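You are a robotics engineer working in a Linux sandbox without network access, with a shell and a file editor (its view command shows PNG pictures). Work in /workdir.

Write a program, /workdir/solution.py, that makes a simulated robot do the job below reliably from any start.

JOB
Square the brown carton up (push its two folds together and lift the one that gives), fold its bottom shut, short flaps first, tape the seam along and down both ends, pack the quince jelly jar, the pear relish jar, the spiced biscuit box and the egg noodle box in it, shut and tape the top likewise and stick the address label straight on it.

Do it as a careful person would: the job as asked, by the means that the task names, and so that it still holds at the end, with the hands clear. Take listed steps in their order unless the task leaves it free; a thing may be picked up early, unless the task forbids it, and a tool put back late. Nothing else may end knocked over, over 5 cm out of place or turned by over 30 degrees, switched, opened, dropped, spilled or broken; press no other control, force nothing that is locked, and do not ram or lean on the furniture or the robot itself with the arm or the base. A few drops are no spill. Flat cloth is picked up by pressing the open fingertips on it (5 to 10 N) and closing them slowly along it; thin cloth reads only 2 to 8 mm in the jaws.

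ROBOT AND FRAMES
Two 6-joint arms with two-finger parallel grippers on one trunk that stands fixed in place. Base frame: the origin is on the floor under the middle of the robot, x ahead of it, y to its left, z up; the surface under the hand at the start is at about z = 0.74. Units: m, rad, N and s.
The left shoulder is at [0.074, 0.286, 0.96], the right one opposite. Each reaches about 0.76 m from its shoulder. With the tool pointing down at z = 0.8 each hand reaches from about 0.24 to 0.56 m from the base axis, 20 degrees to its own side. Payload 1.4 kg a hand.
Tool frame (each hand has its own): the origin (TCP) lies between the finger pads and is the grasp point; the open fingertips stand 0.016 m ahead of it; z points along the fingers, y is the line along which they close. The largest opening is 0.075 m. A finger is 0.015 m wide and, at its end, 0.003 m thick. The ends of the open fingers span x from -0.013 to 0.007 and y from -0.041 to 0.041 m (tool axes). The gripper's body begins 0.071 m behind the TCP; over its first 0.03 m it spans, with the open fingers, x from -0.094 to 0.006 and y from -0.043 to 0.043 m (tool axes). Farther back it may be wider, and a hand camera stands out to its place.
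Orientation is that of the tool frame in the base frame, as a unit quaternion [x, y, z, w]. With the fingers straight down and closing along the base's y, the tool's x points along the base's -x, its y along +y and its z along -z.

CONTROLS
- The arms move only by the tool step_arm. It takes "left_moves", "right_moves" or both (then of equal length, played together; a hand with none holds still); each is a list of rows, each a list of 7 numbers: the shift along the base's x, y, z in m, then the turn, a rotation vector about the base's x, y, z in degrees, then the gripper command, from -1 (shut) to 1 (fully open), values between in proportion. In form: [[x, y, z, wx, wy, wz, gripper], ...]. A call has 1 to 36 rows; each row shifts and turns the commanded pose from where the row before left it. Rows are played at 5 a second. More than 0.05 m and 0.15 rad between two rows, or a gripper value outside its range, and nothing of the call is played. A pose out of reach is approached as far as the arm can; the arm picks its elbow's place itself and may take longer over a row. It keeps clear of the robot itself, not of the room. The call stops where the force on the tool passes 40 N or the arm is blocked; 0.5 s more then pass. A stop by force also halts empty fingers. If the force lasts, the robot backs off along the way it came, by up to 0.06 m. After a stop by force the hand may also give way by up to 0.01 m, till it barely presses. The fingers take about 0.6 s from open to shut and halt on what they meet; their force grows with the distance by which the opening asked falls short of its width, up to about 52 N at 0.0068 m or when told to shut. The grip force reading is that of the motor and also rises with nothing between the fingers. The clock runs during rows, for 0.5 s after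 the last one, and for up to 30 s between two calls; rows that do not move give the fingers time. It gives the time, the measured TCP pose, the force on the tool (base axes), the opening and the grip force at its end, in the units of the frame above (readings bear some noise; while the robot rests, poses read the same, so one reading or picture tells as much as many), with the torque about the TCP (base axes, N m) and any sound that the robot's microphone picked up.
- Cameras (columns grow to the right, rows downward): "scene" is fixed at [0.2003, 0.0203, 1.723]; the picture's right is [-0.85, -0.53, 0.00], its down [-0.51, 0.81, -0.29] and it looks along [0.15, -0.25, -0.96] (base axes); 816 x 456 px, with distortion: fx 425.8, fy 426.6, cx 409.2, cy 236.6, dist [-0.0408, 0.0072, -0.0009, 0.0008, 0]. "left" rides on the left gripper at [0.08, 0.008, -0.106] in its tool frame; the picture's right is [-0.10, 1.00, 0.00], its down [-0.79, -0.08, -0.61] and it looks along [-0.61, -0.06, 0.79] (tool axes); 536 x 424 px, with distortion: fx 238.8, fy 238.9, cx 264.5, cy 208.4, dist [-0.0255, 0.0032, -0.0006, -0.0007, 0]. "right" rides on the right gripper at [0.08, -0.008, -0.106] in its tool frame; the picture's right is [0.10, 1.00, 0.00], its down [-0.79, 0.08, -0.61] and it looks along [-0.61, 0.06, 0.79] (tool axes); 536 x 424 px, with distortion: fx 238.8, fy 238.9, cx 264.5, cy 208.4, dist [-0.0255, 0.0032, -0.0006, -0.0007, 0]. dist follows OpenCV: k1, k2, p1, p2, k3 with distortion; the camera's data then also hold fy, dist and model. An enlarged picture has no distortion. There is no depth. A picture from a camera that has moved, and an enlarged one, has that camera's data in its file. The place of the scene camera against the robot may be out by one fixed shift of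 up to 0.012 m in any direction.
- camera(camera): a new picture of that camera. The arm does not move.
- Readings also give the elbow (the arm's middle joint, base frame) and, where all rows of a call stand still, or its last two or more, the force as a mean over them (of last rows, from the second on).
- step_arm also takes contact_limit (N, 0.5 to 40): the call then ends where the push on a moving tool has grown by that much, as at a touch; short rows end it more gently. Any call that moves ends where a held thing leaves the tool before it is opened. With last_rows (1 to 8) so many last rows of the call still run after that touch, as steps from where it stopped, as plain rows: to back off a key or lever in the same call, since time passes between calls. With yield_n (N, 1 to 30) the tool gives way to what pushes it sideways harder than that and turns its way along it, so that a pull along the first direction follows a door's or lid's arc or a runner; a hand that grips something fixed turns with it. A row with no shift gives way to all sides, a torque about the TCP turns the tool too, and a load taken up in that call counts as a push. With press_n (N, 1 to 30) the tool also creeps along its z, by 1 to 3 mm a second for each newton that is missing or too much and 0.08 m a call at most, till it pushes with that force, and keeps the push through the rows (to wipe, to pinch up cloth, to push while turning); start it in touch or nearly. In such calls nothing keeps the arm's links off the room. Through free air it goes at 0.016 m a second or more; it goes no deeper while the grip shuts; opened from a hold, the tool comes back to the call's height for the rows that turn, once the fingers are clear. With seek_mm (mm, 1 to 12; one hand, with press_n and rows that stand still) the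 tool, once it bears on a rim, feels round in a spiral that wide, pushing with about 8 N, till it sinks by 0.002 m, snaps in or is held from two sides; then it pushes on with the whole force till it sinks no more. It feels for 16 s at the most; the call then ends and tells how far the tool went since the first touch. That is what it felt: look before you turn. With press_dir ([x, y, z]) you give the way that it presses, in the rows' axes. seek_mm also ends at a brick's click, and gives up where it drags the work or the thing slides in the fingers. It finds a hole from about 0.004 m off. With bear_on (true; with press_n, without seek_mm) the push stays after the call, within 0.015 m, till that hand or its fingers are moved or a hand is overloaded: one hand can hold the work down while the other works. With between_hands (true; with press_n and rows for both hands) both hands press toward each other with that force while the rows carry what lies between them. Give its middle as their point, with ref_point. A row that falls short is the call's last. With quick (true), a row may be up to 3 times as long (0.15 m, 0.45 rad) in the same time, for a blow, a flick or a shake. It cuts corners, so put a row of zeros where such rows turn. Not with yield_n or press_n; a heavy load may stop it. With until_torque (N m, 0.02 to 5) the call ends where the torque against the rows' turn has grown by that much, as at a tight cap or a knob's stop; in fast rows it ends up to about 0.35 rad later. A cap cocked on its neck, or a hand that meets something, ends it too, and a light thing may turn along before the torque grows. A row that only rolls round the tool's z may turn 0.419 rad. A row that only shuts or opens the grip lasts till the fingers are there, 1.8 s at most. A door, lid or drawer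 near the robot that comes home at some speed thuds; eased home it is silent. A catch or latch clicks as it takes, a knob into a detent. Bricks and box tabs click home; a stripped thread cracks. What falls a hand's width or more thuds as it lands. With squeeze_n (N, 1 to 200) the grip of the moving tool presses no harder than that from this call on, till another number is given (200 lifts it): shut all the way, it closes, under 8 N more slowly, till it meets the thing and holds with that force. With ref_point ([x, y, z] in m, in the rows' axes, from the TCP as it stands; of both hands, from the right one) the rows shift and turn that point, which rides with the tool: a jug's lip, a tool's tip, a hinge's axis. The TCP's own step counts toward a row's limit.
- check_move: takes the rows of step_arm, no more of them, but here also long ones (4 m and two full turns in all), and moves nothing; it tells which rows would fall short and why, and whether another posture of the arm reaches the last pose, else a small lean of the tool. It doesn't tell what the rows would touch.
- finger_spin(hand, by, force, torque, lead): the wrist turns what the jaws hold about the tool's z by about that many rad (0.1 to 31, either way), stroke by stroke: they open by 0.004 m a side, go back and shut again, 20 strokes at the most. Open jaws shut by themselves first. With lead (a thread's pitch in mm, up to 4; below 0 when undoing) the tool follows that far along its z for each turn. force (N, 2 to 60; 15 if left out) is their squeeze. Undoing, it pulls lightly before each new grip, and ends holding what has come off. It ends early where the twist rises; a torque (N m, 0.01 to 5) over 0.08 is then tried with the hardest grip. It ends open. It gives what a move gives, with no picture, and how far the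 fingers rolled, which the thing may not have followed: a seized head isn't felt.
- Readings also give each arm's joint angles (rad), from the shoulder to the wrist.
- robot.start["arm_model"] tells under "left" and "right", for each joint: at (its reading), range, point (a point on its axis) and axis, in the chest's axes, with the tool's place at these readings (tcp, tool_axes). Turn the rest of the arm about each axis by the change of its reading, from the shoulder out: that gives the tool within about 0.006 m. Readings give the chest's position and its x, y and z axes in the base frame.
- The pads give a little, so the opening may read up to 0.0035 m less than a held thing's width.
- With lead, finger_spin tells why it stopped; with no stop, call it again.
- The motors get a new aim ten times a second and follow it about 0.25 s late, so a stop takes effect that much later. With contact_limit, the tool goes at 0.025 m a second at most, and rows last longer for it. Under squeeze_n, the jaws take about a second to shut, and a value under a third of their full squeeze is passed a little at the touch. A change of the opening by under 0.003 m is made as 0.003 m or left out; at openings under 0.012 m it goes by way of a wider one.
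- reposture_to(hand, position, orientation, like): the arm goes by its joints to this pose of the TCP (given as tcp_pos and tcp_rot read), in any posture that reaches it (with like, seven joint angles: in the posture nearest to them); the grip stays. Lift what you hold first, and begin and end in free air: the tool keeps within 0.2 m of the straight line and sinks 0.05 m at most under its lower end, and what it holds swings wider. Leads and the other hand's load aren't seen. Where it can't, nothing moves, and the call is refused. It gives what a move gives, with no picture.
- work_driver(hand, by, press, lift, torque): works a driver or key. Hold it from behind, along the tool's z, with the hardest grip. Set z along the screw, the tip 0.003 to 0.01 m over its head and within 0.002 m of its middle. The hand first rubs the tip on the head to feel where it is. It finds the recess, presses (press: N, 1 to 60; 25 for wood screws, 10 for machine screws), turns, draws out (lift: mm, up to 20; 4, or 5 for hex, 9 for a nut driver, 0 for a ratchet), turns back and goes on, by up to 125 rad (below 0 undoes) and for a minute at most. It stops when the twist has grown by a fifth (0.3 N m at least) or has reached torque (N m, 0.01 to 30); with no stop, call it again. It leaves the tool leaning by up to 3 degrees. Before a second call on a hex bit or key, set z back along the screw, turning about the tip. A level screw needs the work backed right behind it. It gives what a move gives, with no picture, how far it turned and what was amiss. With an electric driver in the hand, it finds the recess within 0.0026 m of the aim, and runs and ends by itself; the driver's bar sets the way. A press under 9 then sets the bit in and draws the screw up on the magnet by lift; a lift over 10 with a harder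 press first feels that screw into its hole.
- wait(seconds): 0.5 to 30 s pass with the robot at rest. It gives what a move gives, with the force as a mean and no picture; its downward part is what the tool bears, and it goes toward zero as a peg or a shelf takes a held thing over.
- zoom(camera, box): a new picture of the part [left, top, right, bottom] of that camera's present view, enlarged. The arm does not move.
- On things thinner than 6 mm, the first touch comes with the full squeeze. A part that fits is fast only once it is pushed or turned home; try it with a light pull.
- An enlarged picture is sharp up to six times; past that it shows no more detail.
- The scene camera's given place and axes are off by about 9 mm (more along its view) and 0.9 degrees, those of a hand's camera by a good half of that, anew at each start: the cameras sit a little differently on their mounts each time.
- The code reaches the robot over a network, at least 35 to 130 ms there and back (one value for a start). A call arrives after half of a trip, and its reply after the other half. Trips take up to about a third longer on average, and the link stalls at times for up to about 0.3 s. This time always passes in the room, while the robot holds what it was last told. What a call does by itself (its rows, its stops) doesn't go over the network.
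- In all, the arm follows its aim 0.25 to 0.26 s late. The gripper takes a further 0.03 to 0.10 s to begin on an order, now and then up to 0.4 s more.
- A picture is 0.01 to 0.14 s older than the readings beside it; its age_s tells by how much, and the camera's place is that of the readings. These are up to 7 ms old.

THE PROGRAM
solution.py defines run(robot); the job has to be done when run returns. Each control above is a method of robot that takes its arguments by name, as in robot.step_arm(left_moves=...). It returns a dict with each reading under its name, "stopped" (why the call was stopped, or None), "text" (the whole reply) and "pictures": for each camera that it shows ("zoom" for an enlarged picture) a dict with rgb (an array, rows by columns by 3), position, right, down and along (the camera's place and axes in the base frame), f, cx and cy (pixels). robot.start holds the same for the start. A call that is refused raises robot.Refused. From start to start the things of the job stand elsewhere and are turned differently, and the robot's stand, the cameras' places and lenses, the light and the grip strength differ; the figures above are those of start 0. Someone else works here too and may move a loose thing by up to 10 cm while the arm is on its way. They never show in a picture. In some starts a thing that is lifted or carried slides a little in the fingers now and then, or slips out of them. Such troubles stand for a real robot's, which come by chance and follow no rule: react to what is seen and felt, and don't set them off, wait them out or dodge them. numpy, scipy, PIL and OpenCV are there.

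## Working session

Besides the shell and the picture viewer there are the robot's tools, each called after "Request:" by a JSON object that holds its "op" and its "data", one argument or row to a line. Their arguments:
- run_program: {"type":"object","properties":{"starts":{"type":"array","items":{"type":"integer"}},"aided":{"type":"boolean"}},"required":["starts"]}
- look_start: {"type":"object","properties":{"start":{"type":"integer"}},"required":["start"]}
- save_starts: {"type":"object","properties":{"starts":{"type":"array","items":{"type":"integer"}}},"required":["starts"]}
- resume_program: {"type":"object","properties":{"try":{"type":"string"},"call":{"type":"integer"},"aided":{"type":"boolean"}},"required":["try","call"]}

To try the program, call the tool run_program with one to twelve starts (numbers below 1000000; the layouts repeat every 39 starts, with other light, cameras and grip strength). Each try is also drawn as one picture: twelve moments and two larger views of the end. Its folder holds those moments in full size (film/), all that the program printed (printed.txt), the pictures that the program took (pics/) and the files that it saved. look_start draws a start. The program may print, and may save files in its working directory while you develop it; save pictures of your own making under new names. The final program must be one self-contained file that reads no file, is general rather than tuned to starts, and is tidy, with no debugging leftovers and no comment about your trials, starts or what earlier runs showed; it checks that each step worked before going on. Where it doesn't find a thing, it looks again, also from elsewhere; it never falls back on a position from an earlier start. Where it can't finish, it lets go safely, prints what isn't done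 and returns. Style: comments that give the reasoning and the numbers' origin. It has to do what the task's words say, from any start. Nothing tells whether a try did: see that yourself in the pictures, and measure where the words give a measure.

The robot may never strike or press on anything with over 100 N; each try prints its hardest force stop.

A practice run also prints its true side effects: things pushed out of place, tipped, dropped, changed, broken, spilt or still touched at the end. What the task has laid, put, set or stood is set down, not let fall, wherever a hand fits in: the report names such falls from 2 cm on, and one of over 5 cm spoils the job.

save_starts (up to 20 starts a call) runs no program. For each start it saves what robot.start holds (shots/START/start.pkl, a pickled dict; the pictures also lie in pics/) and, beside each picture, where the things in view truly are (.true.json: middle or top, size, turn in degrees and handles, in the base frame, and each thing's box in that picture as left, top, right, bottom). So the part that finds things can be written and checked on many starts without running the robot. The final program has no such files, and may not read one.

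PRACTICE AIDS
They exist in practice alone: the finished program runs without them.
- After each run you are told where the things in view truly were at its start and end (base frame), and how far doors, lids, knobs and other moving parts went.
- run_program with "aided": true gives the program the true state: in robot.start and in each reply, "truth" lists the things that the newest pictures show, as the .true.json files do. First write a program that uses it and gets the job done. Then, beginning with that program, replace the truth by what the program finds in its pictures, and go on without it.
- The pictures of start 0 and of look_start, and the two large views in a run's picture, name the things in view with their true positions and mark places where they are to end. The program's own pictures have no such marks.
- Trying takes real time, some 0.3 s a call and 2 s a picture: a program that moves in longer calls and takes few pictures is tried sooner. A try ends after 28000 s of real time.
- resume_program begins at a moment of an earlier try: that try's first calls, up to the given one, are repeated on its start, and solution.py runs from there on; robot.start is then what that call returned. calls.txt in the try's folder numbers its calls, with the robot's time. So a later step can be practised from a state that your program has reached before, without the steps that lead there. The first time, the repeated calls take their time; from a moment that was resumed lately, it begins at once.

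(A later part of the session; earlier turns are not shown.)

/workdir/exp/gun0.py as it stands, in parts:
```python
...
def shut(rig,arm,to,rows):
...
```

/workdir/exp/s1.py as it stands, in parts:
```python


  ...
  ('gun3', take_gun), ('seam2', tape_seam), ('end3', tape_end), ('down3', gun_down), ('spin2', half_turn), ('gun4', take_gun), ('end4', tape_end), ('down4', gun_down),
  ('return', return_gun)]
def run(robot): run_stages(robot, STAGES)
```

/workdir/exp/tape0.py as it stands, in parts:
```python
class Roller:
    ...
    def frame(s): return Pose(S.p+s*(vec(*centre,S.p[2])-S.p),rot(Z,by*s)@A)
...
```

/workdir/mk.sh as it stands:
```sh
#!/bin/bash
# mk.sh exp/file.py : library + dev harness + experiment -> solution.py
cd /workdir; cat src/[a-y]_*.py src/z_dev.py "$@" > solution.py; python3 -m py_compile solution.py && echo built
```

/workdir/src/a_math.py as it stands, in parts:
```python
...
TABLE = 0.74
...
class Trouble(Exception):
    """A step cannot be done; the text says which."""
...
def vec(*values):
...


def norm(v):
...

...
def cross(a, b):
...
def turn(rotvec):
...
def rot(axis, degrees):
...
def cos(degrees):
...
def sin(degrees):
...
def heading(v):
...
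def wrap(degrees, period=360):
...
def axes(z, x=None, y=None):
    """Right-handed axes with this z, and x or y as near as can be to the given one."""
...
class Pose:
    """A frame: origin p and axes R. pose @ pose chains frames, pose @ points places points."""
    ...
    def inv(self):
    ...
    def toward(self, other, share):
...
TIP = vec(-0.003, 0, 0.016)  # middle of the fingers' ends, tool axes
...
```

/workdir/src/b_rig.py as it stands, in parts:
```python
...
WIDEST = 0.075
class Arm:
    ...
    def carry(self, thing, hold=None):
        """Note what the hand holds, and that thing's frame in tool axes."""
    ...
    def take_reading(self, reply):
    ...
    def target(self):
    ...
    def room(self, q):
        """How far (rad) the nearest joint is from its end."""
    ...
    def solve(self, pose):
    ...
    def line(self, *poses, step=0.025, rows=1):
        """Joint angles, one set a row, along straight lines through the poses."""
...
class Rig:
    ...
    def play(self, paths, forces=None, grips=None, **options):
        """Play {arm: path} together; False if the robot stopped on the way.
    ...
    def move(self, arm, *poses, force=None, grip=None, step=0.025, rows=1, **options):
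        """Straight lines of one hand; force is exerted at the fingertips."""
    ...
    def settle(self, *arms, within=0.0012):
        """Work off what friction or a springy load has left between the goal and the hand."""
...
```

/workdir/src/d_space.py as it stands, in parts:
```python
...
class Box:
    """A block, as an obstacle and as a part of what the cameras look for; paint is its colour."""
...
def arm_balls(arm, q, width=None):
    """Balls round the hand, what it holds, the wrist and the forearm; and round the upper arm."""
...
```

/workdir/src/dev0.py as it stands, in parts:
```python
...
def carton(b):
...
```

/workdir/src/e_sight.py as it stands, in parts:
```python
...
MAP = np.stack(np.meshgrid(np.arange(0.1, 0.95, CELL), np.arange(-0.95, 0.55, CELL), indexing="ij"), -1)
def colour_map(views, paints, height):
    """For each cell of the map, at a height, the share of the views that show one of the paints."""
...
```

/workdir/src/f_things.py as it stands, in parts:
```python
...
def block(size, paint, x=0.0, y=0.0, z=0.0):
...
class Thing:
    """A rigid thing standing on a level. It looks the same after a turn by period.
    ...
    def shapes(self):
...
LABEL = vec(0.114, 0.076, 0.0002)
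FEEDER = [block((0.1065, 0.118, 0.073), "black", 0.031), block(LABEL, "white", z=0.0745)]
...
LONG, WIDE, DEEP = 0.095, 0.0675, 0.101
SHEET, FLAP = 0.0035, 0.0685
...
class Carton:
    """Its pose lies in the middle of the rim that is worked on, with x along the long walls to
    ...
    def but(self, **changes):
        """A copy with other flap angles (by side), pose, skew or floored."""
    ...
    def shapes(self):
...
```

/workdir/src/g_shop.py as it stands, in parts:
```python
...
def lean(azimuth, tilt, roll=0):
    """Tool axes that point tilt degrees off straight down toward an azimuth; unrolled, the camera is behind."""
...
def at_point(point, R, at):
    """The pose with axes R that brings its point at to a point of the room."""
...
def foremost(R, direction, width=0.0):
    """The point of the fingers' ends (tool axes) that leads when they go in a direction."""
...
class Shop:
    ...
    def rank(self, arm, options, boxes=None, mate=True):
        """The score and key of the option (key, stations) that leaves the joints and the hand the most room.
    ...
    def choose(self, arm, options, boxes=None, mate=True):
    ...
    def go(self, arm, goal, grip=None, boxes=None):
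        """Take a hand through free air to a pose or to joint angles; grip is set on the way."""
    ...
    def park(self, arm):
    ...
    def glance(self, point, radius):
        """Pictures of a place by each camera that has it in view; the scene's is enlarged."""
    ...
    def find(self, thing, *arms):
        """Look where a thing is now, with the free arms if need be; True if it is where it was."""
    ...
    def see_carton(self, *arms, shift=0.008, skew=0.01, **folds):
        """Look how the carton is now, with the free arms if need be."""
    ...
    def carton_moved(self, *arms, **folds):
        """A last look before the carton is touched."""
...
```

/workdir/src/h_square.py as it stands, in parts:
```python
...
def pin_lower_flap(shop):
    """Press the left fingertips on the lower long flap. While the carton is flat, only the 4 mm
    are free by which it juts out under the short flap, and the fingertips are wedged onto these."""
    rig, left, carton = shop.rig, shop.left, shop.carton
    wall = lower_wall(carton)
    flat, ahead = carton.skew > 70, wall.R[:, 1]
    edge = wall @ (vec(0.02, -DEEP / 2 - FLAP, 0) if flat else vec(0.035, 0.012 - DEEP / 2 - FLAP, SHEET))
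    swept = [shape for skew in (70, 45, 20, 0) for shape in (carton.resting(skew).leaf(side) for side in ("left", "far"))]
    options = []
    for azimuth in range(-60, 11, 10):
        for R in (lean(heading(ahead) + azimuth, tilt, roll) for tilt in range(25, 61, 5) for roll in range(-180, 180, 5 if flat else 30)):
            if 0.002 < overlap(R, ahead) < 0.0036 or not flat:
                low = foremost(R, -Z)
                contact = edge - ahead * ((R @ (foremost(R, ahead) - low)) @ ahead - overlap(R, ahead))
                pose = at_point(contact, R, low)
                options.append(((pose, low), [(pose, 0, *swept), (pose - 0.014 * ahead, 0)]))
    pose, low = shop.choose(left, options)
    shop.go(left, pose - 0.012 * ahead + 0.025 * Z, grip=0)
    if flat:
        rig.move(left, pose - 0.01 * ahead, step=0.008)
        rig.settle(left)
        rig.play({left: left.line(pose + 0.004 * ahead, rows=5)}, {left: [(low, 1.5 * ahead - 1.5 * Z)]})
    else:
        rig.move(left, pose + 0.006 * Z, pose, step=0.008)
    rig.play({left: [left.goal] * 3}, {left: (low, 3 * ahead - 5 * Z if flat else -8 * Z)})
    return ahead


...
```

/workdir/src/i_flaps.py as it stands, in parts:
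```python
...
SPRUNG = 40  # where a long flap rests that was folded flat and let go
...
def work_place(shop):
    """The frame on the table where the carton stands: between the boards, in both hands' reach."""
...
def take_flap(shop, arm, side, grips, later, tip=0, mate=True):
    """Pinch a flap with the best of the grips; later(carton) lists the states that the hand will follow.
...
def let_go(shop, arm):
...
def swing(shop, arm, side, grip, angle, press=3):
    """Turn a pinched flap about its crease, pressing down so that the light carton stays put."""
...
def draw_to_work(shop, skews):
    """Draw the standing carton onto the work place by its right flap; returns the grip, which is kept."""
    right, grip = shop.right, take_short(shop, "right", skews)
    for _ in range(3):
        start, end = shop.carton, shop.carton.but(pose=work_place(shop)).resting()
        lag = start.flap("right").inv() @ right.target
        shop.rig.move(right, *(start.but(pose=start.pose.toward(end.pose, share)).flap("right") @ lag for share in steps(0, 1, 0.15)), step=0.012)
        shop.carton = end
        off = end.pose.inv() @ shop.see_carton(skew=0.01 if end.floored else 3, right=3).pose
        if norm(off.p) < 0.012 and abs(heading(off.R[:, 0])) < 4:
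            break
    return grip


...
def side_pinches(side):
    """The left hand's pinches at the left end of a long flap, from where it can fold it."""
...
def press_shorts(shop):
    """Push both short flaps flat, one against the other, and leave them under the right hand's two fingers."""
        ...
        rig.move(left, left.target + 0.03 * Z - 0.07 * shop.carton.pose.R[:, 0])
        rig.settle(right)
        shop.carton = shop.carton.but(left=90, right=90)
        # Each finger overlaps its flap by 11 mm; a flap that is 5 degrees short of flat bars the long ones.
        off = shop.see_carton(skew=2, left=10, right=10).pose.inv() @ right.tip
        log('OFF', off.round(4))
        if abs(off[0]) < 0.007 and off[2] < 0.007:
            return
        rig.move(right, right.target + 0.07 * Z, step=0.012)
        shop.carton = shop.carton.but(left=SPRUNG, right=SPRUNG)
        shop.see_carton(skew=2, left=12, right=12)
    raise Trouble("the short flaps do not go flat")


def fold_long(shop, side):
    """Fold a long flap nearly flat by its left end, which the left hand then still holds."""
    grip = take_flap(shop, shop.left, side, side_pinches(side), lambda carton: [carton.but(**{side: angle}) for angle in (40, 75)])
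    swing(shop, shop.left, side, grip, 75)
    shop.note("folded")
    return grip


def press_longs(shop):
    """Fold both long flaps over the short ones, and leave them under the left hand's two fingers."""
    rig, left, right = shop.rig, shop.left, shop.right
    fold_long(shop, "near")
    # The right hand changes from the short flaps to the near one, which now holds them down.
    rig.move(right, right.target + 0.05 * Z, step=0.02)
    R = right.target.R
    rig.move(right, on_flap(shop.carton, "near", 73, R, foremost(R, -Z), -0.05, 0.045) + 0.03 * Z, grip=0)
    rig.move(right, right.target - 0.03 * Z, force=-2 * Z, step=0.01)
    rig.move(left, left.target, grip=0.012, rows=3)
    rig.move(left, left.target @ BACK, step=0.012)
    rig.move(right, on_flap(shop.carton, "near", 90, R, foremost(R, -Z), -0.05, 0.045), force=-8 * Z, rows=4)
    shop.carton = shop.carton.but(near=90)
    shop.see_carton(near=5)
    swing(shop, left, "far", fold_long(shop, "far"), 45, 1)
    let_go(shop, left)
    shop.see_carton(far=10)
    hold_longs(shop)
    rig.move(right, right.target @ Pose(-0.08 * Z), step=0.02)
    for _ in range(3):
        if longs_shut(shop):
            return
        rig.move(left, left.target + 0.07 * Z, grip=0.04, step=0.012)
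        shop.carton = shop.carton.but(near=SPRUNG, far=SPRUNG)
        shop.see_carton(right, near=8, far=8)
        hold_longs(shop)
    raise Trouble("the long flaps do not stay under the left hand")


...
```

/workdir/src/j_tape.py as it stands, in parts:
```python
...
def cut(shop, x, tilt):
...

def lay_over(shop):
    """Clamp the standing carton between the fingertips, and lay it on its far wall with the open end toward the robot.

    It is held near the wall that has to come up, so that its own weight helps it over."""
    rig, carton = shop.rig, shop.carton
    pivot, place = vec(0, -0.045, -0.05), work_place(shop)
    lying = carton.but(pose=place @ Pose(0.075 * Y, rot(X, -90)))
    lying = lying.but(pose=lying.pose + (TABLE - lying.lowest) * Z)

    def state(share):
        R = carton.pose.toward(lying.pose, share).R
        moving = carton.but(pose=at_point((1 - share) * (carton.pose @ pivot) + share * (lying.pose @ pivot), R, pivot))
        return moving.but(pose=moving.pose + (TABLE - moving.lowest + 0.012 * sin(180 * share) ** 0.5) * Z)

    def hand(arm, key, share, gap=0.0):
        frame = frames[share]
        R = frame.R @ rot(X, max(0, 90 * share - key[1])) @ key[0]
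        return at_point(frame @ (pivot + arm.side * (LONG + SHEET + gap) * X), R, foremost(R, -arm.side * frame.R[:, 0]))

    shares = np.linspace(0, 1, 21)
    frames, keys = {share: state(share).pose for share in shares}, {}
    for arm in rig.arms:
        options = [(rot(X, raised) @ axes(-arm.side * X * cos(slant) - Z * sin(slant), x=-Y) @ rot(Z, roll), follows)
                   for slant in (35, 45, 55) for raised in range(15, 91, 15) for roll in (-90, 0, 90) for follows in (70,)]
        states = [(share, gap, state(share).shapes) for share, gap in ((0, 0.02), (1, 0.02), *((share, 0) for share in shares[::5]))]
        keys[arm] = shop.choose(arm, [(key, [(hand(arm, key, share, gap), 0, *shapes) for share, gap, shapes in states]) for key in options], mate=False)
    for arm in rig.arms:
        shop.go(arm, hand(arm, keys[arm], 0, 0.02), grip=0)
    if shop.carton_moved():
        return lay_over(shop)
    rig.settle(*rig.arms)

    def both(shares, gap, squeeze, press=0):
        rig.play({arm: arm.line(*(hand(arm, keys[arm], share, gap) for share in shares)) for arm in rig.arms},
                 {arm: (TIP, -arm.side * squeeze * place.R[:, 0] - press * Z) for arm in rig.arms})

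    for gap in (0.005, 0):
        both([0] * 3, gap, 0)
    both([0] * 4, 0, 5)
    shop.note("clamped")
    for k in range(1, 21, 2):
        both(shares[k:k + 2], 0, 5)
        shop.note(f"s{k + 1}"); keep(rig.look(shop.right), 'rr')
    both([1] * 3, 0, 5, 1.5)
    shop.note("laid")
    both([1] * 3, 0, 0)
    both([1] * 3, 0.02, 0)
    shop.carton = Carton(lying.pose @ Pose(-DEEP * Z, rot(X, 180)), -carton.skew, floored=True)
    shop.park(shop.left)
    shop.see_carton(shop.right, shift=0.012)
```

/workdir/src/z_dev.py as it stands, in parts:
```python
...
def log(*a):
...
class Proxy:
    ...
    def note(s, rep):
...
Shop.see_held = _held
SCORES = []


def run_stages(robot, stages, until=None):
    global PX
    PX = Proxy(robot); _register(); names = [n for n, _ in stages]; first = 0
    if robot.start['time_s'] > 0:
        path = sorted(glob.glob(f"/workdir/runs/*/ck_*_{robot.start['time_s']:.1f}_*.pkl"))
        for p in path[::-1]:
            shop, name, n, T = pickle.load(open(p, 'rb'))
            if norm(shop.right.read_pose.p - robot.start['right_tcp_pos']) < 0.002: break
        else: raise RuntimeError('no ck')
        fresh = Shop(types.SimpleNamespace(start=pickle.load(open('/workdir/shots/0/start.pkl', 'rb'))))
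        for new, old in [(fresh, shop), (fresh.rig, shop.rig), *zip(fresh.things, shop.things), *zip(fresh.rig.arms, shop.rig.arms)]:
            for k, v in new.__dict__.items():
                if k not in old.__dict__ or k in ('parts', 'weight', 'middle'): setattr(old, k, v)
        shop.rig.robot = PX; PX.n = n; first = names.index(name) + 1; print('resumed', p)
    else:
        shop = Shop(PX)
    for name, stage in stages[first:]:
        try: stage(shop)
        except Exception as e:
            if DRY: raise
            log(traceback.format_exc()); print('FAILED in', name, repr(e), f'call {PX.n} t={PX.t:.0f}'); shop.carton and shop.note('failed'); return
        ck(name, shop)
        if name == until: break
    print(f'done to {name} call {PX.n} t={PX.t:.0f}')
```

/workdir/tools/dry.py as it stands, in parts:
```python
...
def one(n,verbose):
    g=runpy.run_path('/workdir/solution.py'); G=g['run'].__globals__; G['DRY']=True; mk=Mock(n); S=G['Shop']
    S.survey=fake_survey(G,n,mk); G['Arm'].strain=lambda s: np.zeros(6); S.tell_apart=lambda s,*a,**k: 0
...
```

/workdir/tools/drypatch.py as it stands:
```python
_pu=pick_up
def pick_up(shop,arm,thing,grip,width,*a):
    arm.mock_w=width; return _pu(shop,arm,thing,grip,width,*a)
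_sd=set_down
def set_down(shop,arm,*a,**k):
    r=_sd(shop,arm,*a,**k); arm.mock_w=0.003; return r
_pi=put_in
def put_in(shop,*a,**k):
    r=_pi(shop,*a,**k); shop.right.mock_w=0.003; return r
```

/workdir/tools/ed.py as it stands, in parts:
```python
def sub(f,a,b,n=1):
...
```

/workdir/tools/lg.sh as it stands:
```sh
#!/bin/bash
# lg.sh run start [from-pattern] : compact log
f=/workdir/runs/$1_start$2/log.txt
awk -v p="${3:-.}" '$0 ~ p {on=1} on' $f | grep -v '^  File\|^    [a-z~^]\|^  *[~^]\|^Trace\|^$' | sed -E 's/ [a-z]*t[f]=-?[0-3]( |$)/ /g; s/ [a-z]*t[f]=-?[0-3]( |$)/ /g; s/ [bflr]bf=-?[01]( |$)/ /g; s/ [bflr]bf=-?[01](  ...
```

```bash
cd /workdir; ls runs/050_start0 | head -20; head -c 600 runs/050_start0/printed.txt; tail -3 runs/050_start0/calls.txt | cut -c1-200; ls runs/048_start0/ck_* | xargs -n1 basename | tr '\n' ' '; sed -n '424,427p' runs/048_start0/calls.txt | cut -c1-150
```

```text
calls.txt
film
film.png
printed.txt
solution.py
Traceback (most recent call last):
  File "solution.py", line 2483, in run
    def run(robot): run_stages(robot, STAGES)
                    ~~~~~~~~~~^^^^^^^^^^^^^^^
  File "solution.py", line 2455, in run_stages
    else: raise RuntimeError('no ck')
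          ^^^^^^^^^^^^^^^^^^^^^^^^^^^
RuntimeError: no ck
424 671.8 s zoom
425 675.2 s step_arm
426 676.6 s step_arm
ck_0282_466.3_seam.pkl ck_0321_511.5_end1.pkl ck_0331_530.0_down1.pkl ck_0364_592.6_spin.pkl ck_0381_612.2_gun2.pkl ck_0418_658.1_end2.pkl ck_0426_675.2_down2.pkl ck_0449_716.1_lay.pkl ck_0466_746.5_stand2.pkl ck_0473_746.5_goods.pkl ck_0503_786.4_pack0.pkl ck_0537_830.7_pack1.pkl ck_0574_875.4_pack2.pkl ck_0661_999.3_pack3.pkl ck_0696_1057.4_pre2.pkl 424 670.4 s zoom
425 673.9 s step_arm
426 675.2 s step_arm
427 683.6 s step_arm
```

View /workdir/runs/048_start0/k0439_clamped.jpg

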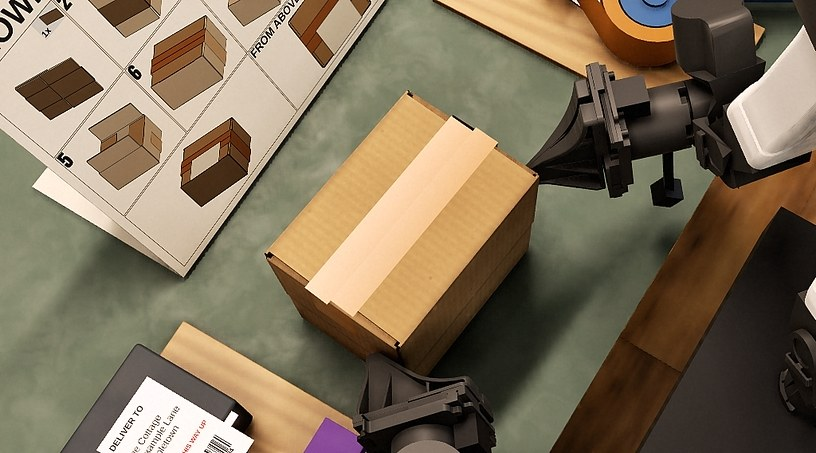

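```bash
cd /workdir; cat > /tmp/e.py <<'E'
exec(open('/workdir/tools/ed.py').read())
sub('z_dev.py','''        path = sorted(glob.glob(f"/workdir/runs/*/ck_*_{robot.start['time_s']:.1f}_*.pkl"))
''','''        path = sorted((p for p in glob.glob(f"/workdir/runs/{RESUME}/ck_*.pkl") if abs(float(p.split('_')[-2]) - robot.start['time_s']) < 12),
                      key=lambda p: -abs(float(p.split('_')[-2]) - robot.start['time_s']))
''')
sub('z_dev.py',"robot.start['right_tcp_pos']) < 0.002","robot.start['right_tcp_pos']) < 0.02")
sub('z_dev.py',"SCORES = []\n","SCORES = []\nRESUME = '*'\n")
sub('z_dev.py',"shop.rig.robot = PX; PX.n = n;","[a.take_reading(robot.start) for a in shop.rig.arms]; shop.rig.robot = PX; PX.n = n;")
E
cat tools/ed.py; python3 /tmp/e.py; cat > exp/lay1.py <<'E'
RESUME = '048_start0'
STAGES = [('down2', None), ('lay', lay_over)]
def run(robot): run_stages(robot, STAGES)
E
./mk.sh exp/lay1.py
```

```text
def sub(f,a,b,n=1):
    f='/workdir/src/'+f if '/' not in f else f
    s=open(f).read(); assert s.count(a)>=1,(f,a); assert n!=1 or s.count(a)==1,('many',f,a); open(f,'w').write(s.replace(a,b))
def cut(f,a,b,new):
    f='/workdir/src/'+f if '/' not in f else f
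    s=open(f).read(); i=s.index(a); j=s.index(b,i+1) if b else len(s); open(f,'w').write(s[:i]+new+s[j:])
built
```

Request:
{"op": "resume_program", "data": {
  "try": "runs/048_start0",
  "call": 426,
  "aided": true
}}

```text
start 0: the program ran to its end; ended at 752 s after 65 calls; force stops 0; side effects: none; picture: runs/052_start0/film.png
truly, at the start (base frame, m): brown carton middle [0.398, -0.234, 0.742], turned -84.0 degrees; quince jelly jar middle [0.303, 0.07, 0.782], turned -88.0 degrees; brown carton inside top [0.354, -0.238, 0.811], turned -84.0 degrees; pear relish jar middle [0.306, -0.026, 0.782], turned -88.0 degrees; spiced biscuit box middle [0.388, 0.077, 0.776], turned -88.0 degrees; egg noodle box middle [0.391, -0.033, 0.781], turned -88.0 degrees; address label middle [0.509, 0.029, 0.823], turned -88.0 degrees; brown carton left bottom flap middle [0.315, -0.215, 0.748], turned to 0.0 degrees (shut 90.0, open 0.0); brown carton front bottom flap middle [0.314, -0.243, 0.742], turned to 0.0 degrees (shut 90.0, open 0.0); brown carton left wall middle [0.395, -0.206, 0.748], turned to 2.0 degrees (shut 90.0, open 0.0); parts board middle [0.434, 0.026, 0.744], turned -88.0 degrees; brown carton back bottom flap middle [0.328, -0.377, 0.75], turned to 0.0 degrees (shut 90.0, open 0.0); brown carton back wall middle [0.413, -0.368, 0.75], turned to 178.0 degrees (shut 90.0, open 0.0); brown carton left top flap middle [0.476, -0.198, 0.748], turned to 0.0 degrees (shut 90.0, open 0.0); brown carton front top flap middle [0.483, -0.225, 0.742], turned to 0.0 degrees (shut 90.0, open 0.0); label feeder middle [0.535, 0.029, 0.785], turned -88.0 degrees
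truly, at the end (base frame, m): brown carton middle [0.485, -0.318, 0.859], turned 51.0 degrees; quince jelly jar middle [0.303, 0.071, 0.782], turned -88.0 degrees; brown carton inside top [0.431, -0.275, 0.904], turned 51.0 degrees; pear relish jar middle [0.306, -0.025, 0.782], turned -88.0 degrees; spiced biscuit box middle [0.388, 0.078, 0.776], turned -88.0 degrees; egg noodle box middle [0.391, -0.032, 0.781], turned -88.0 degrees; address label middle [0.509, 0.03, 0.823], turned -88.0 degrees; brown carton left bottom flap middle [0.392, -0.323, 0.908], turned to 85.8 degrees (shut 90.0, open 0.0); brown carton back bottom flap middle [0.395, -0.244, 0.936], turned to 39.7 degrees (shut 90.0, open 0.0); brown carton left wall middle [0.37, -0.349, 0.859], turned to 89.8 degrees (shut 90.0, open 0.0); brown carton back wall middle [0.377, -0.23, 0.859], turned to 90.2 degrees (shut 90.0, open 0.0); brown carton front bottom flap middle [0.467, -0.304, 0.935], turned to 41.8 degrees (shut 90.0, open 0.0); brown carton left top flap middle [0.37, -0.349, 0.778], turned to 0.0 degrees (shut 90.0, open 0.0); brown carton right bottom flap middle [0.471, -0.226, 0.908], turned to 85.6 degrees (shut 90.0, open 0.0); brown carton back top flap middle [0.378, -0.231, 0.774], turned to 1.4 degrees (shut 90.0, open 0.0); brown carton right wall middle [0.492, -0.199, 0.859], turned to 89.8 degrees (shut 90.0, open 0.0)
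truly, parts that move: brown carton left bottom flap turns from 90 (shut) to 0 (open) degrees: 0 at the start, 0 to 105.5 on the way, 85.8 at the end; brown carton front bottom flap turns from 90 (shut) to 0 (open) degrees: 0 at the start, 0 to 49.1 on the way, 41.8 at the end; brown carton left wall turns from 90 (shut) to 0 (open) degrees: 2 at the start, 2 to 89.9 on the way, 89.8 at the end; brown carton back bottom flap turns from 90 (shut) to 0 (open) degrees: 0 at the start, 0 to 41.7 on the way, 39.7 at the end; brown carton back wall turns from 90 (shut) to 0 (open) degrees: 178 at the start, 90.1 to 178 on the way, 90.2 at the end; brown carton left top flap turns from 90 (shut) to 0 (open) degrees: 0 at the start, 0 to 0 on the way, 0 at the end; brown carton front top flap turns from 90 (shut) to 0 (open) degrees: 0 at the start, 0 to 12 on the way, 1.2 at the end; brown carton right bottom flap turns from 90 (shut) to 0 (open) degrees: 88.3 at the start, 85.6 to 88.3 on the way, 85.6 at the end
resumed /workdir/runs/048_start0/ck_0426_675.2_down2.pkl
FAILED in lay Trouble('the carton is not to be seen') call 490 t=748
```

```bash
cd /workdir; W=210 tools/lg.sh 046 16 'ck shorts' | grep -v choose | head -8; echo; for s in 0 9; do W=170 tools/lg.sh 046 $s 'ck shorts' | grep 'NOTE folded'; done; export OMP_NUM_THREADS=1; ./mk.sh exp/s1.py; python3 tools/dry.py -v 11 | grep -v '^NOTE' | cut -c1-220 | head
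```

```text
[188 340s] == ck shorts
[192 345s] SEE q=0.56 n=3 d=[2. 2.] p=[0.422 -0.268 0.91 ] yaw=-87.0 skew=-1.5 folds=[82, 85, -2, 1] | C=[0.354, -0.282, 0.859] yaw=-88 tilt=90 bbf=-2 fbf=-2 lbf=84 lw=92 rbf=95 <carton_moved:1429>
[199 355s] NOTE pinch l: F=[-0.4 1.9 1. ] err=[-1. -2. 0.] w=0.0029 r: F=[0.2 -0.2 -4. ] err=[-3. 1. -1.] w=0.0749 C=[0.354, -0.282, 0.859] yaw=-88 tilt=90 bbf=-2 fbf=-3 lbf=83 lw=92 rbf=95
[201 360s] NOTE folded l: F=[1.1 -4.7 -10.1] err=[4. 3. 55.] w=0.0178 r: F=[-2. -0.8 -2.9] err=[11. 3. 3.] w=0.0749 C=[0.366, -0.263, 0.88] yaw=-100 tilt=100 bbf=-2 btf=7 fbf=13 lbf=64 lw=93 rbf=98
[210 370s] SEE q=0.29 n=3 d=[-10. 39.] p=[0.422 -0.268 0.91 ] yaw=-87.0 skew=-1.5 folds=[82, 85, 90, 1] | C=[0.355, -0.227, 0.869] yaw=-107 tilt=95 fbf=14 lbf=66 lw=93 rbf=97 <press_longs:1824>
[210 370s] Traceback (most recent call last):
sol.Trouble: the carton is not to be seen
[211 370s] NOTE failed l: F=[1.6 0.5 -6.7] err=[-7. -6. 44.] w=0.0191 r: F=[0.9 -2.2 -9.3] err=[-5. 12. 1.] w=0.0000 C=[0.355, -0.227, 0.868] yaw=-107 tilt=95 fbf=14 lbf=67 lw=93 rbf=97

[181 329s] NOTE folded l: F=[0.3 -0.1 -3.3] err=[-2. 0. 2.] w=0.0028 r: F=[-0.2 -0.6 -3.7] err=[0. 4. -1.] w=0.0750 C=[0.364, -0.232, 0.859] yaw=-88 tilt=90 fbf=73 lbf=95
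[201 356s] NOTE folded l: F=[-1.6 2.2 -2.4] err=[1. -1. 2.] w=0.0028 r: F=[0.8 -0.6 -9.1] err=[-3. 2. 0.] w=0.0000 C=[0.367, -0.227, 0.859] yaw=-87 tilt=90 bbf=75 fbf=90 
[223 360s] NOTE folded l: F=[-0.1 -0.3 -1.3] err=[1. 1. 1.] w=0.0029 r: F=[-0.2 -0. -4. ] err=[0. -0. -0.] w=0.0728 C=[0.363, -0.18, 0.859] yaw=-90 tilt=90 fbf=72 lbf=94 
[245 390s] NOTE folded l: F=[-0.6 1.3 -2.8] err=[-1. -2. -0.] w=0.0029 r: F=[0.3 -0.5 -8. ] err=[-2. 1. -1.] w=0.0000 C=[0.364, -0.179, 0.859] yaw=-90 tilt=90 bbf=75 fbf=
built
choose r 1.38 #1/20 az=5 tilt=5 x=[-0.8  0.6 -0.1] 0.0s  <slide_to_board:1487>
choose r 1.40 #4/8 az=58 tilt=28 x=[-0.9 -0.2 -0.3] 0.0s  <push_folds:1554>
  WHY s0:touch5 -0.016, s0:touch7 -0.012, s1:chest -0.011 <pin_lower_flap:1524>
  WHY s0:touch5 -0.015, s0:touch7 -0.013, s0:touch3 -0.010 <pin_lower_flap:1524>
  WHY s0:touch7 -0.014, s0:touch5 -0.013, s0:touch3 -0.005 <pin_lower_flap:1524>
FAIL [11] left hand has no room to work open_carton:1582 push_folds:1562 pin_lower_flap:1524 :2420 choose:1300
ok 0 of 1 time 20
```

```bash
cd /workdir; cat > src/l_label.py <<'E'


# ---------------------------------------------------------------- the label
# It bends only across its middle, where it droops by some 20 degrees. It comes off its backing,
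# and off a finger, with a light pull, and sticks where it is pressed.

class LabelPinch:
    """A pinch on the overhang, in the frame of the label's middle as it lies. The hand is turned
    by so much from the label's length and slopes down by so much, as then does the half it holds."""

    def __init__(self, turned, slope, sign):
        self.ahead, sideways = rot(Z, turned) @ X, abs(sin(turned))
        tip = vec(0.016 - LABEL[0] / 2 - 0.005 * sideways, -0.02 * sin(turned), 0)
        self.meeting = at_point(tip, axes(self.ahead * cos(slope) - Z * sin(slope), y=sign * Z), TIP)
        self.rise = (0.041 + 0.017 * sideways) * sin(slope) * Z  # keeps that half's lowest edge on the level
        self.shut = self.meeting + self.rise
        spin = math.radians(slope) * cross(Z, self.ahead)
        halves = (Pose(-LABEL[0] / 4 * X).turned(turn(spin), tip) + self.rise,
                  Pose(LABEL[0] / 4 * X).turned(turn(spin * X), tip) + sideways * self.rise)
        self.halves = [Box(pose, LABEL * (0.5, 1, 1), "white") for pose in halves]


def label_places(shop):
    """The label's frame on its feeder, and the two in which it lies straight along the seam."""
    return (shop.feeder.pose @ Pose(FEEDER[1].pose.p),
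            [shop.carton.pose @ Pose(SHEET / 2 * Z, rot(Z, turned)) for turned in (0, 180)])


def plan_label(shop):
    """The hand, its pinch and the label's end on the seam; from straight ahead and nearly level if it can be."""
    fed, places = label_places(shop)
    boxes, plans = shop.room(shop.feeder) + shop.feeder.shapes[:1], []
    for turns in ((0,), (30, -30), (60, -60), (90, -90)):
        for slope in (12, 20, 30):
            for arm in shop.rig.arms:
                score, key = shop.rank(arm, [((arm, pinch, end), [(fed @ pinch.meeting, 0.024), (fed @ (pinch.meeting - 0.03 * pinch.ahead), 0.024),
                                                                  (fed @ pinch.shut + 0.09 * Z, 0), (place @ pinch.shut, 0, *shop.carton.shapes),
                                                                  (place @ (pinch.shut - 0.04 * pinch.ahead), 0.01), (place @ pinch.shut + 0.06 * Z, 0)])
                                             for pinch in (LabelPinch(turned, slope, sign) for turned in turns for sign in (1, -1))
                                             for end, place in enumerate(places)], boxes, False)
                plans.append((min(score, 0.6) - 0.005 * len(plans), key))
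    score, key = max(plans, key=lambda plan: plan[0])
    SCORES.append(('label', score)); log('label', round(score, 2), key and (key[0].name, key[1].meeting.R[:, 2].round(2), key[2]))
    if key is None:
        raise Trouble("the label is out of reach")
    return key


def take_label(shop, arm, pinch):
    rig = shop.rig
    for _ in range(4):
        shop.go(arm, label_places(shop)[0] @ (pinch.meeting - 0.03 * pinch.ahead + 0.015 * Z), grip=0.024)
        if shop.find(shop.feeder):
            break
    fed = label_places(shop)[0]
    rig.move(arm, fed @ (pinch.meeting - 0.028 * pinch.ahead), step=0.012)
    rig.settle(arm)
    rig.move(arm, fed @ pinch.meeting, step=0.008)
    rig.settle(arm)
    rig.move(arm, arm.target, grip=0.008, rows=4)
    rig.move(arm, fed @ pinch.shut, grip=0, rows=5, squeeze_n=25)
    shop.note("label", fed.p)
    rig.move(arm, fed @ (pinch.shut - 0.02 * pinch.ahead + 0.09 * Z), step=0.01)
    arm.carry(Thing("the label", [block((*LABEL[:2], 0.03), None, z=-0.04)], None), pinch.shut.inv())


def white_at(shop, point):
    shares = colour_map(shop.glance(point, 0.1), ("white",), point[2])
    return shares[np.linalg.norm(MAP - point[:2], axis=-1) < 0.025].mean() > 0.25


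def label_on(place, parts):
    label = Thing("the label", parts, (("white",), 0.002, LABEL[:2]), floor=place.p[2], period=360)
    label.pose = place
    return label


def plan_dabs(shop, arm, place, mate=True):
    """A hand's poses for pressing the label down with both fingertips; wiping would drag the carton along."""
    options = []
    for R in (lean(heading(place.R[:, 0]) + turned, tilt, roll) for turned in (0, 90, 180, 270) for tilt in (5, 20, 35, 50) for roll in (0, 180)):
        across = cross(R[:, 1], Z)
        reach = np.abs(across @ place.R) @ (LABEL * (0.25, 0.5, 0)) - 0.01
        dabs = [at_point(place @ (half * LABEL[0] / 4 * X) + share * reach * across, R, foremost(R, -Z))
                for half in (1, -1) for share in (0, 1, -1)]
        options.append((dabs, [(dabs[0] + 0.07 * Z, 0.04), *((pose, 0.04) for pose in dabs[:3])]))
    return shop.choose(arm, options, mate=mate)


def stick_label(shop):
    """One hand lays the label along the seam, and holds on till the other presses its free half down."""
    rig = shop.rig
    shop.see_carton()
    shop.find(shop.feeder)
    holder, pinch, end = plan_label(shop)
    presser = shop.left if holder is shop.right else shop.right
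    # Drawn a little backward as it comes down, the drooping half spreads out and does not stub.
    above = 0.045 * Z + 0.01 * X
    for _ in range(3):
        shop.park(presser)
        take_label(shop, holder, pinch)
        place = label_places(shop)[1][end]
        shop.go(holder, place @ (pinch.shut + above + 0.015 * Z))
        holder.carry(None)
        shop.go(presser, plan_dabs(shop, presser, place, arm_balls(holder, holder.solve(place @ pinch.shut))[0])[0] + 0.07 * Z, grip=0.04)
        shop.see_carton()
        shop.note("over")
        if white_at(shop, place @ (0.02 * Z)):
            break
        shop.park(holder)
        if not white_at(shop, label_places(shop)[0].p):
            raise Trouble("the label is lost")
    else:
        raise Trouble("the label does not come off its feeder")
    aim = place = label_places(shop)[1][end]
    for _ in range(4):
        rig.move(holder, aim @ (pinch.shut + above), aim @ pinch.shut, step=0.01)
        rig.settle(holder, within=0.002)
        label = label_on(place, pinch.halves)
        shop.find(label)
        off = place.inv() @ label.pose
        if norm(off.p) < 0.008 and abs(heading(off.R[:, 0])) < 2:
            break
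        aim = place @ label.pose.inv() @ aim
    dabs = plan_dabs(shop, presser, label.pose)
    rig.move(presser, dabs[0] + 0.015 * Z, dabs[0], step=0.012)
    rig.move(presser, dabs[0], force=-3 * Z, rows=2)
    rig.play({holder: holder.line(holder.target - 0.2 * pinch.rise, rows=4), presser: [presser.goal]},
             {presser: (TIP, -9 * Z)}, {holder: 0.008})
    shop.note("tacked")
    rig.move(holder, holder.target - 0.04 * aim.R @ pinch.ahead, step=0.006)
    shop.park(holder)
    for pose in dabs[1:] + dabs[:1]:
        rig.move(presser, presser.target + 0.015 * Z, rows=3)
        rig.move(presser, pose + 0.025 * Z, pose, step=0.012)
        rig.move(presser, pose, force=-9 * Z, rows=3)
    rig.move(presser, presser.target + 0.08 * Z, step=0.015)
    shop.see_carton()
    label = label_on(label_places(shop)[1][end], [block(LABEL, "white")])
    shop.find(label, presser)
    shop.note("stuck")
    if abs(wrap(heading(label.pose.R[:, 0]) - heading(shop.carton.pose.R[:, 0]), 180)) > 5:
        raise Trouble("the label is stuck on askew")
E
cat > /tmp/e.py <<'E'
exec(open('/workdir/tools/ed.py').read())
cut('j_tape.py','def lay_over(shop):',None,'''def lay_over(shop):
    """Clamp the standing carton by its ends, and lay it on its far wall with the open end toward the robot.

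    Each hand is open and bears with the pad of its outer finger, as the fingers' backs are slippery.
    They hold it toward the wall that has to come up, so that its own weight helps it over."""
    rig, pivot, place = shop.rig, vec(0, -0.032, -0.045), work_place(shop)

    def state(share):
        R = shop.carton.pose.toward(lying.pose, share).R
        moving = shop.carton.but(pose=at_point((1 - share) * (shop.carton.pose @ pivot) + share * (lying.pose @ pivot), R, pivot))
        return moving.but(pose=moving.pose + (TABLE - moving.lowest + 0.006 * sin(180 * share) ** 0.5) * Z)

    def hand(arm, key, share, gap=0.0):
        frame, (R, follows) = frames[share], key
        R = frame.R @ rot(X, max(0, 90 * share - follows)) @ R
        pad = vec(0, np.sign(arm.side * R[:, 1] @ frame.R[:, 0]) * WIDEST / 2, TIP[2])
        return at_point(frame @ (pivot + arm.side * (LONG + SHEET + gap) * X), R, pad)

    def both(shares, gap, squeeze, press=0):
        rig.play({arm: arm.line(*(hand(arm, keys[arm], share, gap) for share in shares)) for arm in rig.arms},
                 {arm: (TIP, -arm.side * squeeze * place.R[:, 0] - press * Z) for arm in rig.arms})

    lying = shop.carton.but(pose=place @ Pose(0.075 * Y, rot(X, -90)))
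    lying = lying.but(pose=lying.pose + (TABLE - lying.lowest) * Z)
    shares, keys = np.linspace(0, 1, 21), {}
    for _ in range(4):
        frames = {share: state(share).pose for share in shares}
        states = [(share, gap, state(share).shapes) for share, gap in ((0, 0.02), (1, 0.02), *((share, 0) for share in shares[::5]))]
        for arm in rig.arms:
            # At these slants the inner finger stays 1 cm or more off the near wall.
            options = [(rot(X, raised) @ axes(-arm.side * X * cos(slant) - Z * sin(slant), x=sign * Y), follows)
                       for slant, raised in ((30, 55), (30, 70), (38, 60), (38, 75), (45, 70), (45, 85)) for sign in (1, -1) for follows in (55, 70)]
            keys[arm] = shop.choose(arm, [(key, [(hand(arm, key, share, gap), WIDEST, *shapes) for share, gap, shapes in states])
                                          for key in options], mate=False)
        for arm in rig.arms:
            shop.go(arm, hand(arm, keys[arm], 0, 0.02), grip=WIDEST)
        if not shop.carton_moved():
            break
    rig.settle(*rig.arms)
    for gap in (0.005, 0):
        both([0] * 3, gap, 0)
    both([0] * 4, 0, 6)
    shop.note("clamped")
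    for k in range(1, 21, 4):
        both(shares[k:k + 4], 0, 6)
        shop.note(f"s{k + 3}")
    both([1] * 3, 0, 6, 1.5)
    shop.note("laid")
    both([1] * 3, 0, 0)
    both([1] * 3, 0.02, 0)
    shop.carton = Carton(lying.pose @ Pose(-DEEP * Z, rot(X, 180)), -lying.skew, floored=True)
    shop.park(shop.left)
    shop.see_carton(shop.right, shift=0.012)
''')
sub('h_square.py','''    edge = wall @ (vec(0.02, -DEEP / 2 - FLAP, 0) if flat else vec(0.035, 0.012 - DEEP / 2 - FLAP, SHEET))
''','''    edge = wall @ (vec(0.02, -DEEP / 2 - FLAP, 0) if flat else vec(0.035, 0.012 - DEEP / 2 - FLAP, SHEET))
''')
cut('i_flaps.py','def fold_long(shop, side):','def press_longs','''def fold_long(shop, side):
    """Fold a long flap nearly flat by its left end, which the left hand then still holds; None if a short one bars it."""
    left, rest = shop.left, shop.carton.folds[side]
    grip = take_flap(shop, left, side, side_pinches(side), lambda carton: [carton.but(**{side: angle}) for angle in (40, 75)])
    swing(shop, left, side, grip, max(rest, 36))
    shop.note("part")
    if norm(left.pose.p - left.target.p) > 0.012:
        swing(shop, left, side, grip, rest, 0)
        let_go(shop, left)
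        return None
    swing(shop, left, side, grip, 75)
    shop.note("folded")
    return grip


''')
sub('i_flaps.py','''    fold_long(shop, "near")
''','''    for _ in range(3):
        if fold_long(shop, "near"):
            break
        lift_off_shorts(shop)
        press_shorts(shop)
    else:
        raise Trouble("the near flap does not fold over the short ones")
''')
sub('i_flaps.py','''    swing(shop, left, "far", fold_long(shop, "far"), 45, 1)
''','''    grip = fold_long(shop, "far") or fold_long(shop, "far")
    if not grip:
        raise Trouble("the far flap does not fold over the short ones")
    swing(shop, left, "far", grip, 45, 1)
''')
sub('i_flaps.py','''        rig.move(right, right.target + 0.07 * Z, step=0.012)
        shop.carton = shop.carton.but(left=SPRUNG, right=SPRUNG)
        shop.see_carton(skew=2, left=12, right=12)
    raise Trouble("the short flaps do not go flat")
''','''        lift_off_shorts(shop)
    raise Trouble("the short flaps do not go flat")


def lift_off_shorts(shop):
    shop.rig.move(shop.right, shop.right.target + 0.07 * Z, step=0.012)
    shop.carton = shop.carton.but(left=SPRUNG, right=SPRUNG)
    shop.see_carton(skew=2, left=12, right=12, near=5)
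''')
sub('/workdir/exp/s1.py',"('return', return_gun)]","('return', return_gun), ('label', stick_label)]")
E
python3 /tmp/e.py; cat >> tools/drypatch.py <<'E'
white_at=lambda *a: True
E
./mk.sh exp/s1.py; export OMP_NUM_THREADS=1; python3 tools/dry.py -v 0 | grep -i 'label\|lay_over\|dabs\|FAIL\|^ok' | cut -c1-200
```

```text
built
choose l 1.15 #10/24 az=-56 tilt=72 x=[-0.5 -0.  -0.9] 0.0s  <lay_over:2169>
choose r 1.22 #18/24 az=47 tilt=76 x=[-0.3 -0.  -0.9] 0.0s  <lay_over:2169>
label 0.59 ('left', array([ 0.94,  0.  , -0.34]), 0)
NOTE label  l: F=[0. 0. 0.] err=[-0.  0. -0.] w=0.0030 r: F=[0. 0. 0.] err=[-0.  0. -0.] w=0.0480 
choose r 1.22 #23/32 az=90 tilt=50 x=[0.  0.6 0.8] 0.0s  <plan_dabs:2409>
choose r 1.22 #23/32 az=90 tilt=50 x=[0.  0.6 0.8] 0.0s  <plan_dabs:2409>
done to label call 462 t=1059
ok 1 of 1 time 1059
label median 0.59 worst 0.59(0)
```

```bash
cd /workdir; export OMP_NUM_THREADS=1; LOW=0.5 python3 tools/dry.py 9 16 28 6 | cut -c1-200; cp solution.py /tmp/sol_dry.py; sed -i "s#runpy.run_path('/workdir/solution.py')#runpy.run_path(os.environ.get('SOL','/workdir/solution.py'))#" tools/dry.py; (SOL=/tmp/sol_dry.py LOW=0.5 nice python3 tools/dry.py > /tmp/dry_all.txt 2>&1 &)
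```

```text
FAIL [6] label is out of reach stick_label:2417 plan_label:2367
ok 3 of 4 time 1130
<take_flap:1632 take_short:1696> median 0.76 worst 0.09(6) 0.09(9) 0.09(16) 0.09(28) 0.68(6)
<take_flap:1632 square_up:1729> median 1.12 worst 0.37(16) 1.12(6) 1.12(9) 1.12(28)
<take_flap:1632 fold_long:1825> median 1.0 worst -0.17(6) 0.74(6) 0.79(9) 0.9(28) 1.0(6)
relay median 1.0 worst 0.08(6) 1.0(6) 1.0(6) 1.0(6) 1.0(9)
label median 0.59 worst -0.6(6) 0.59(9) 0.59(16) 0.59(28)
```

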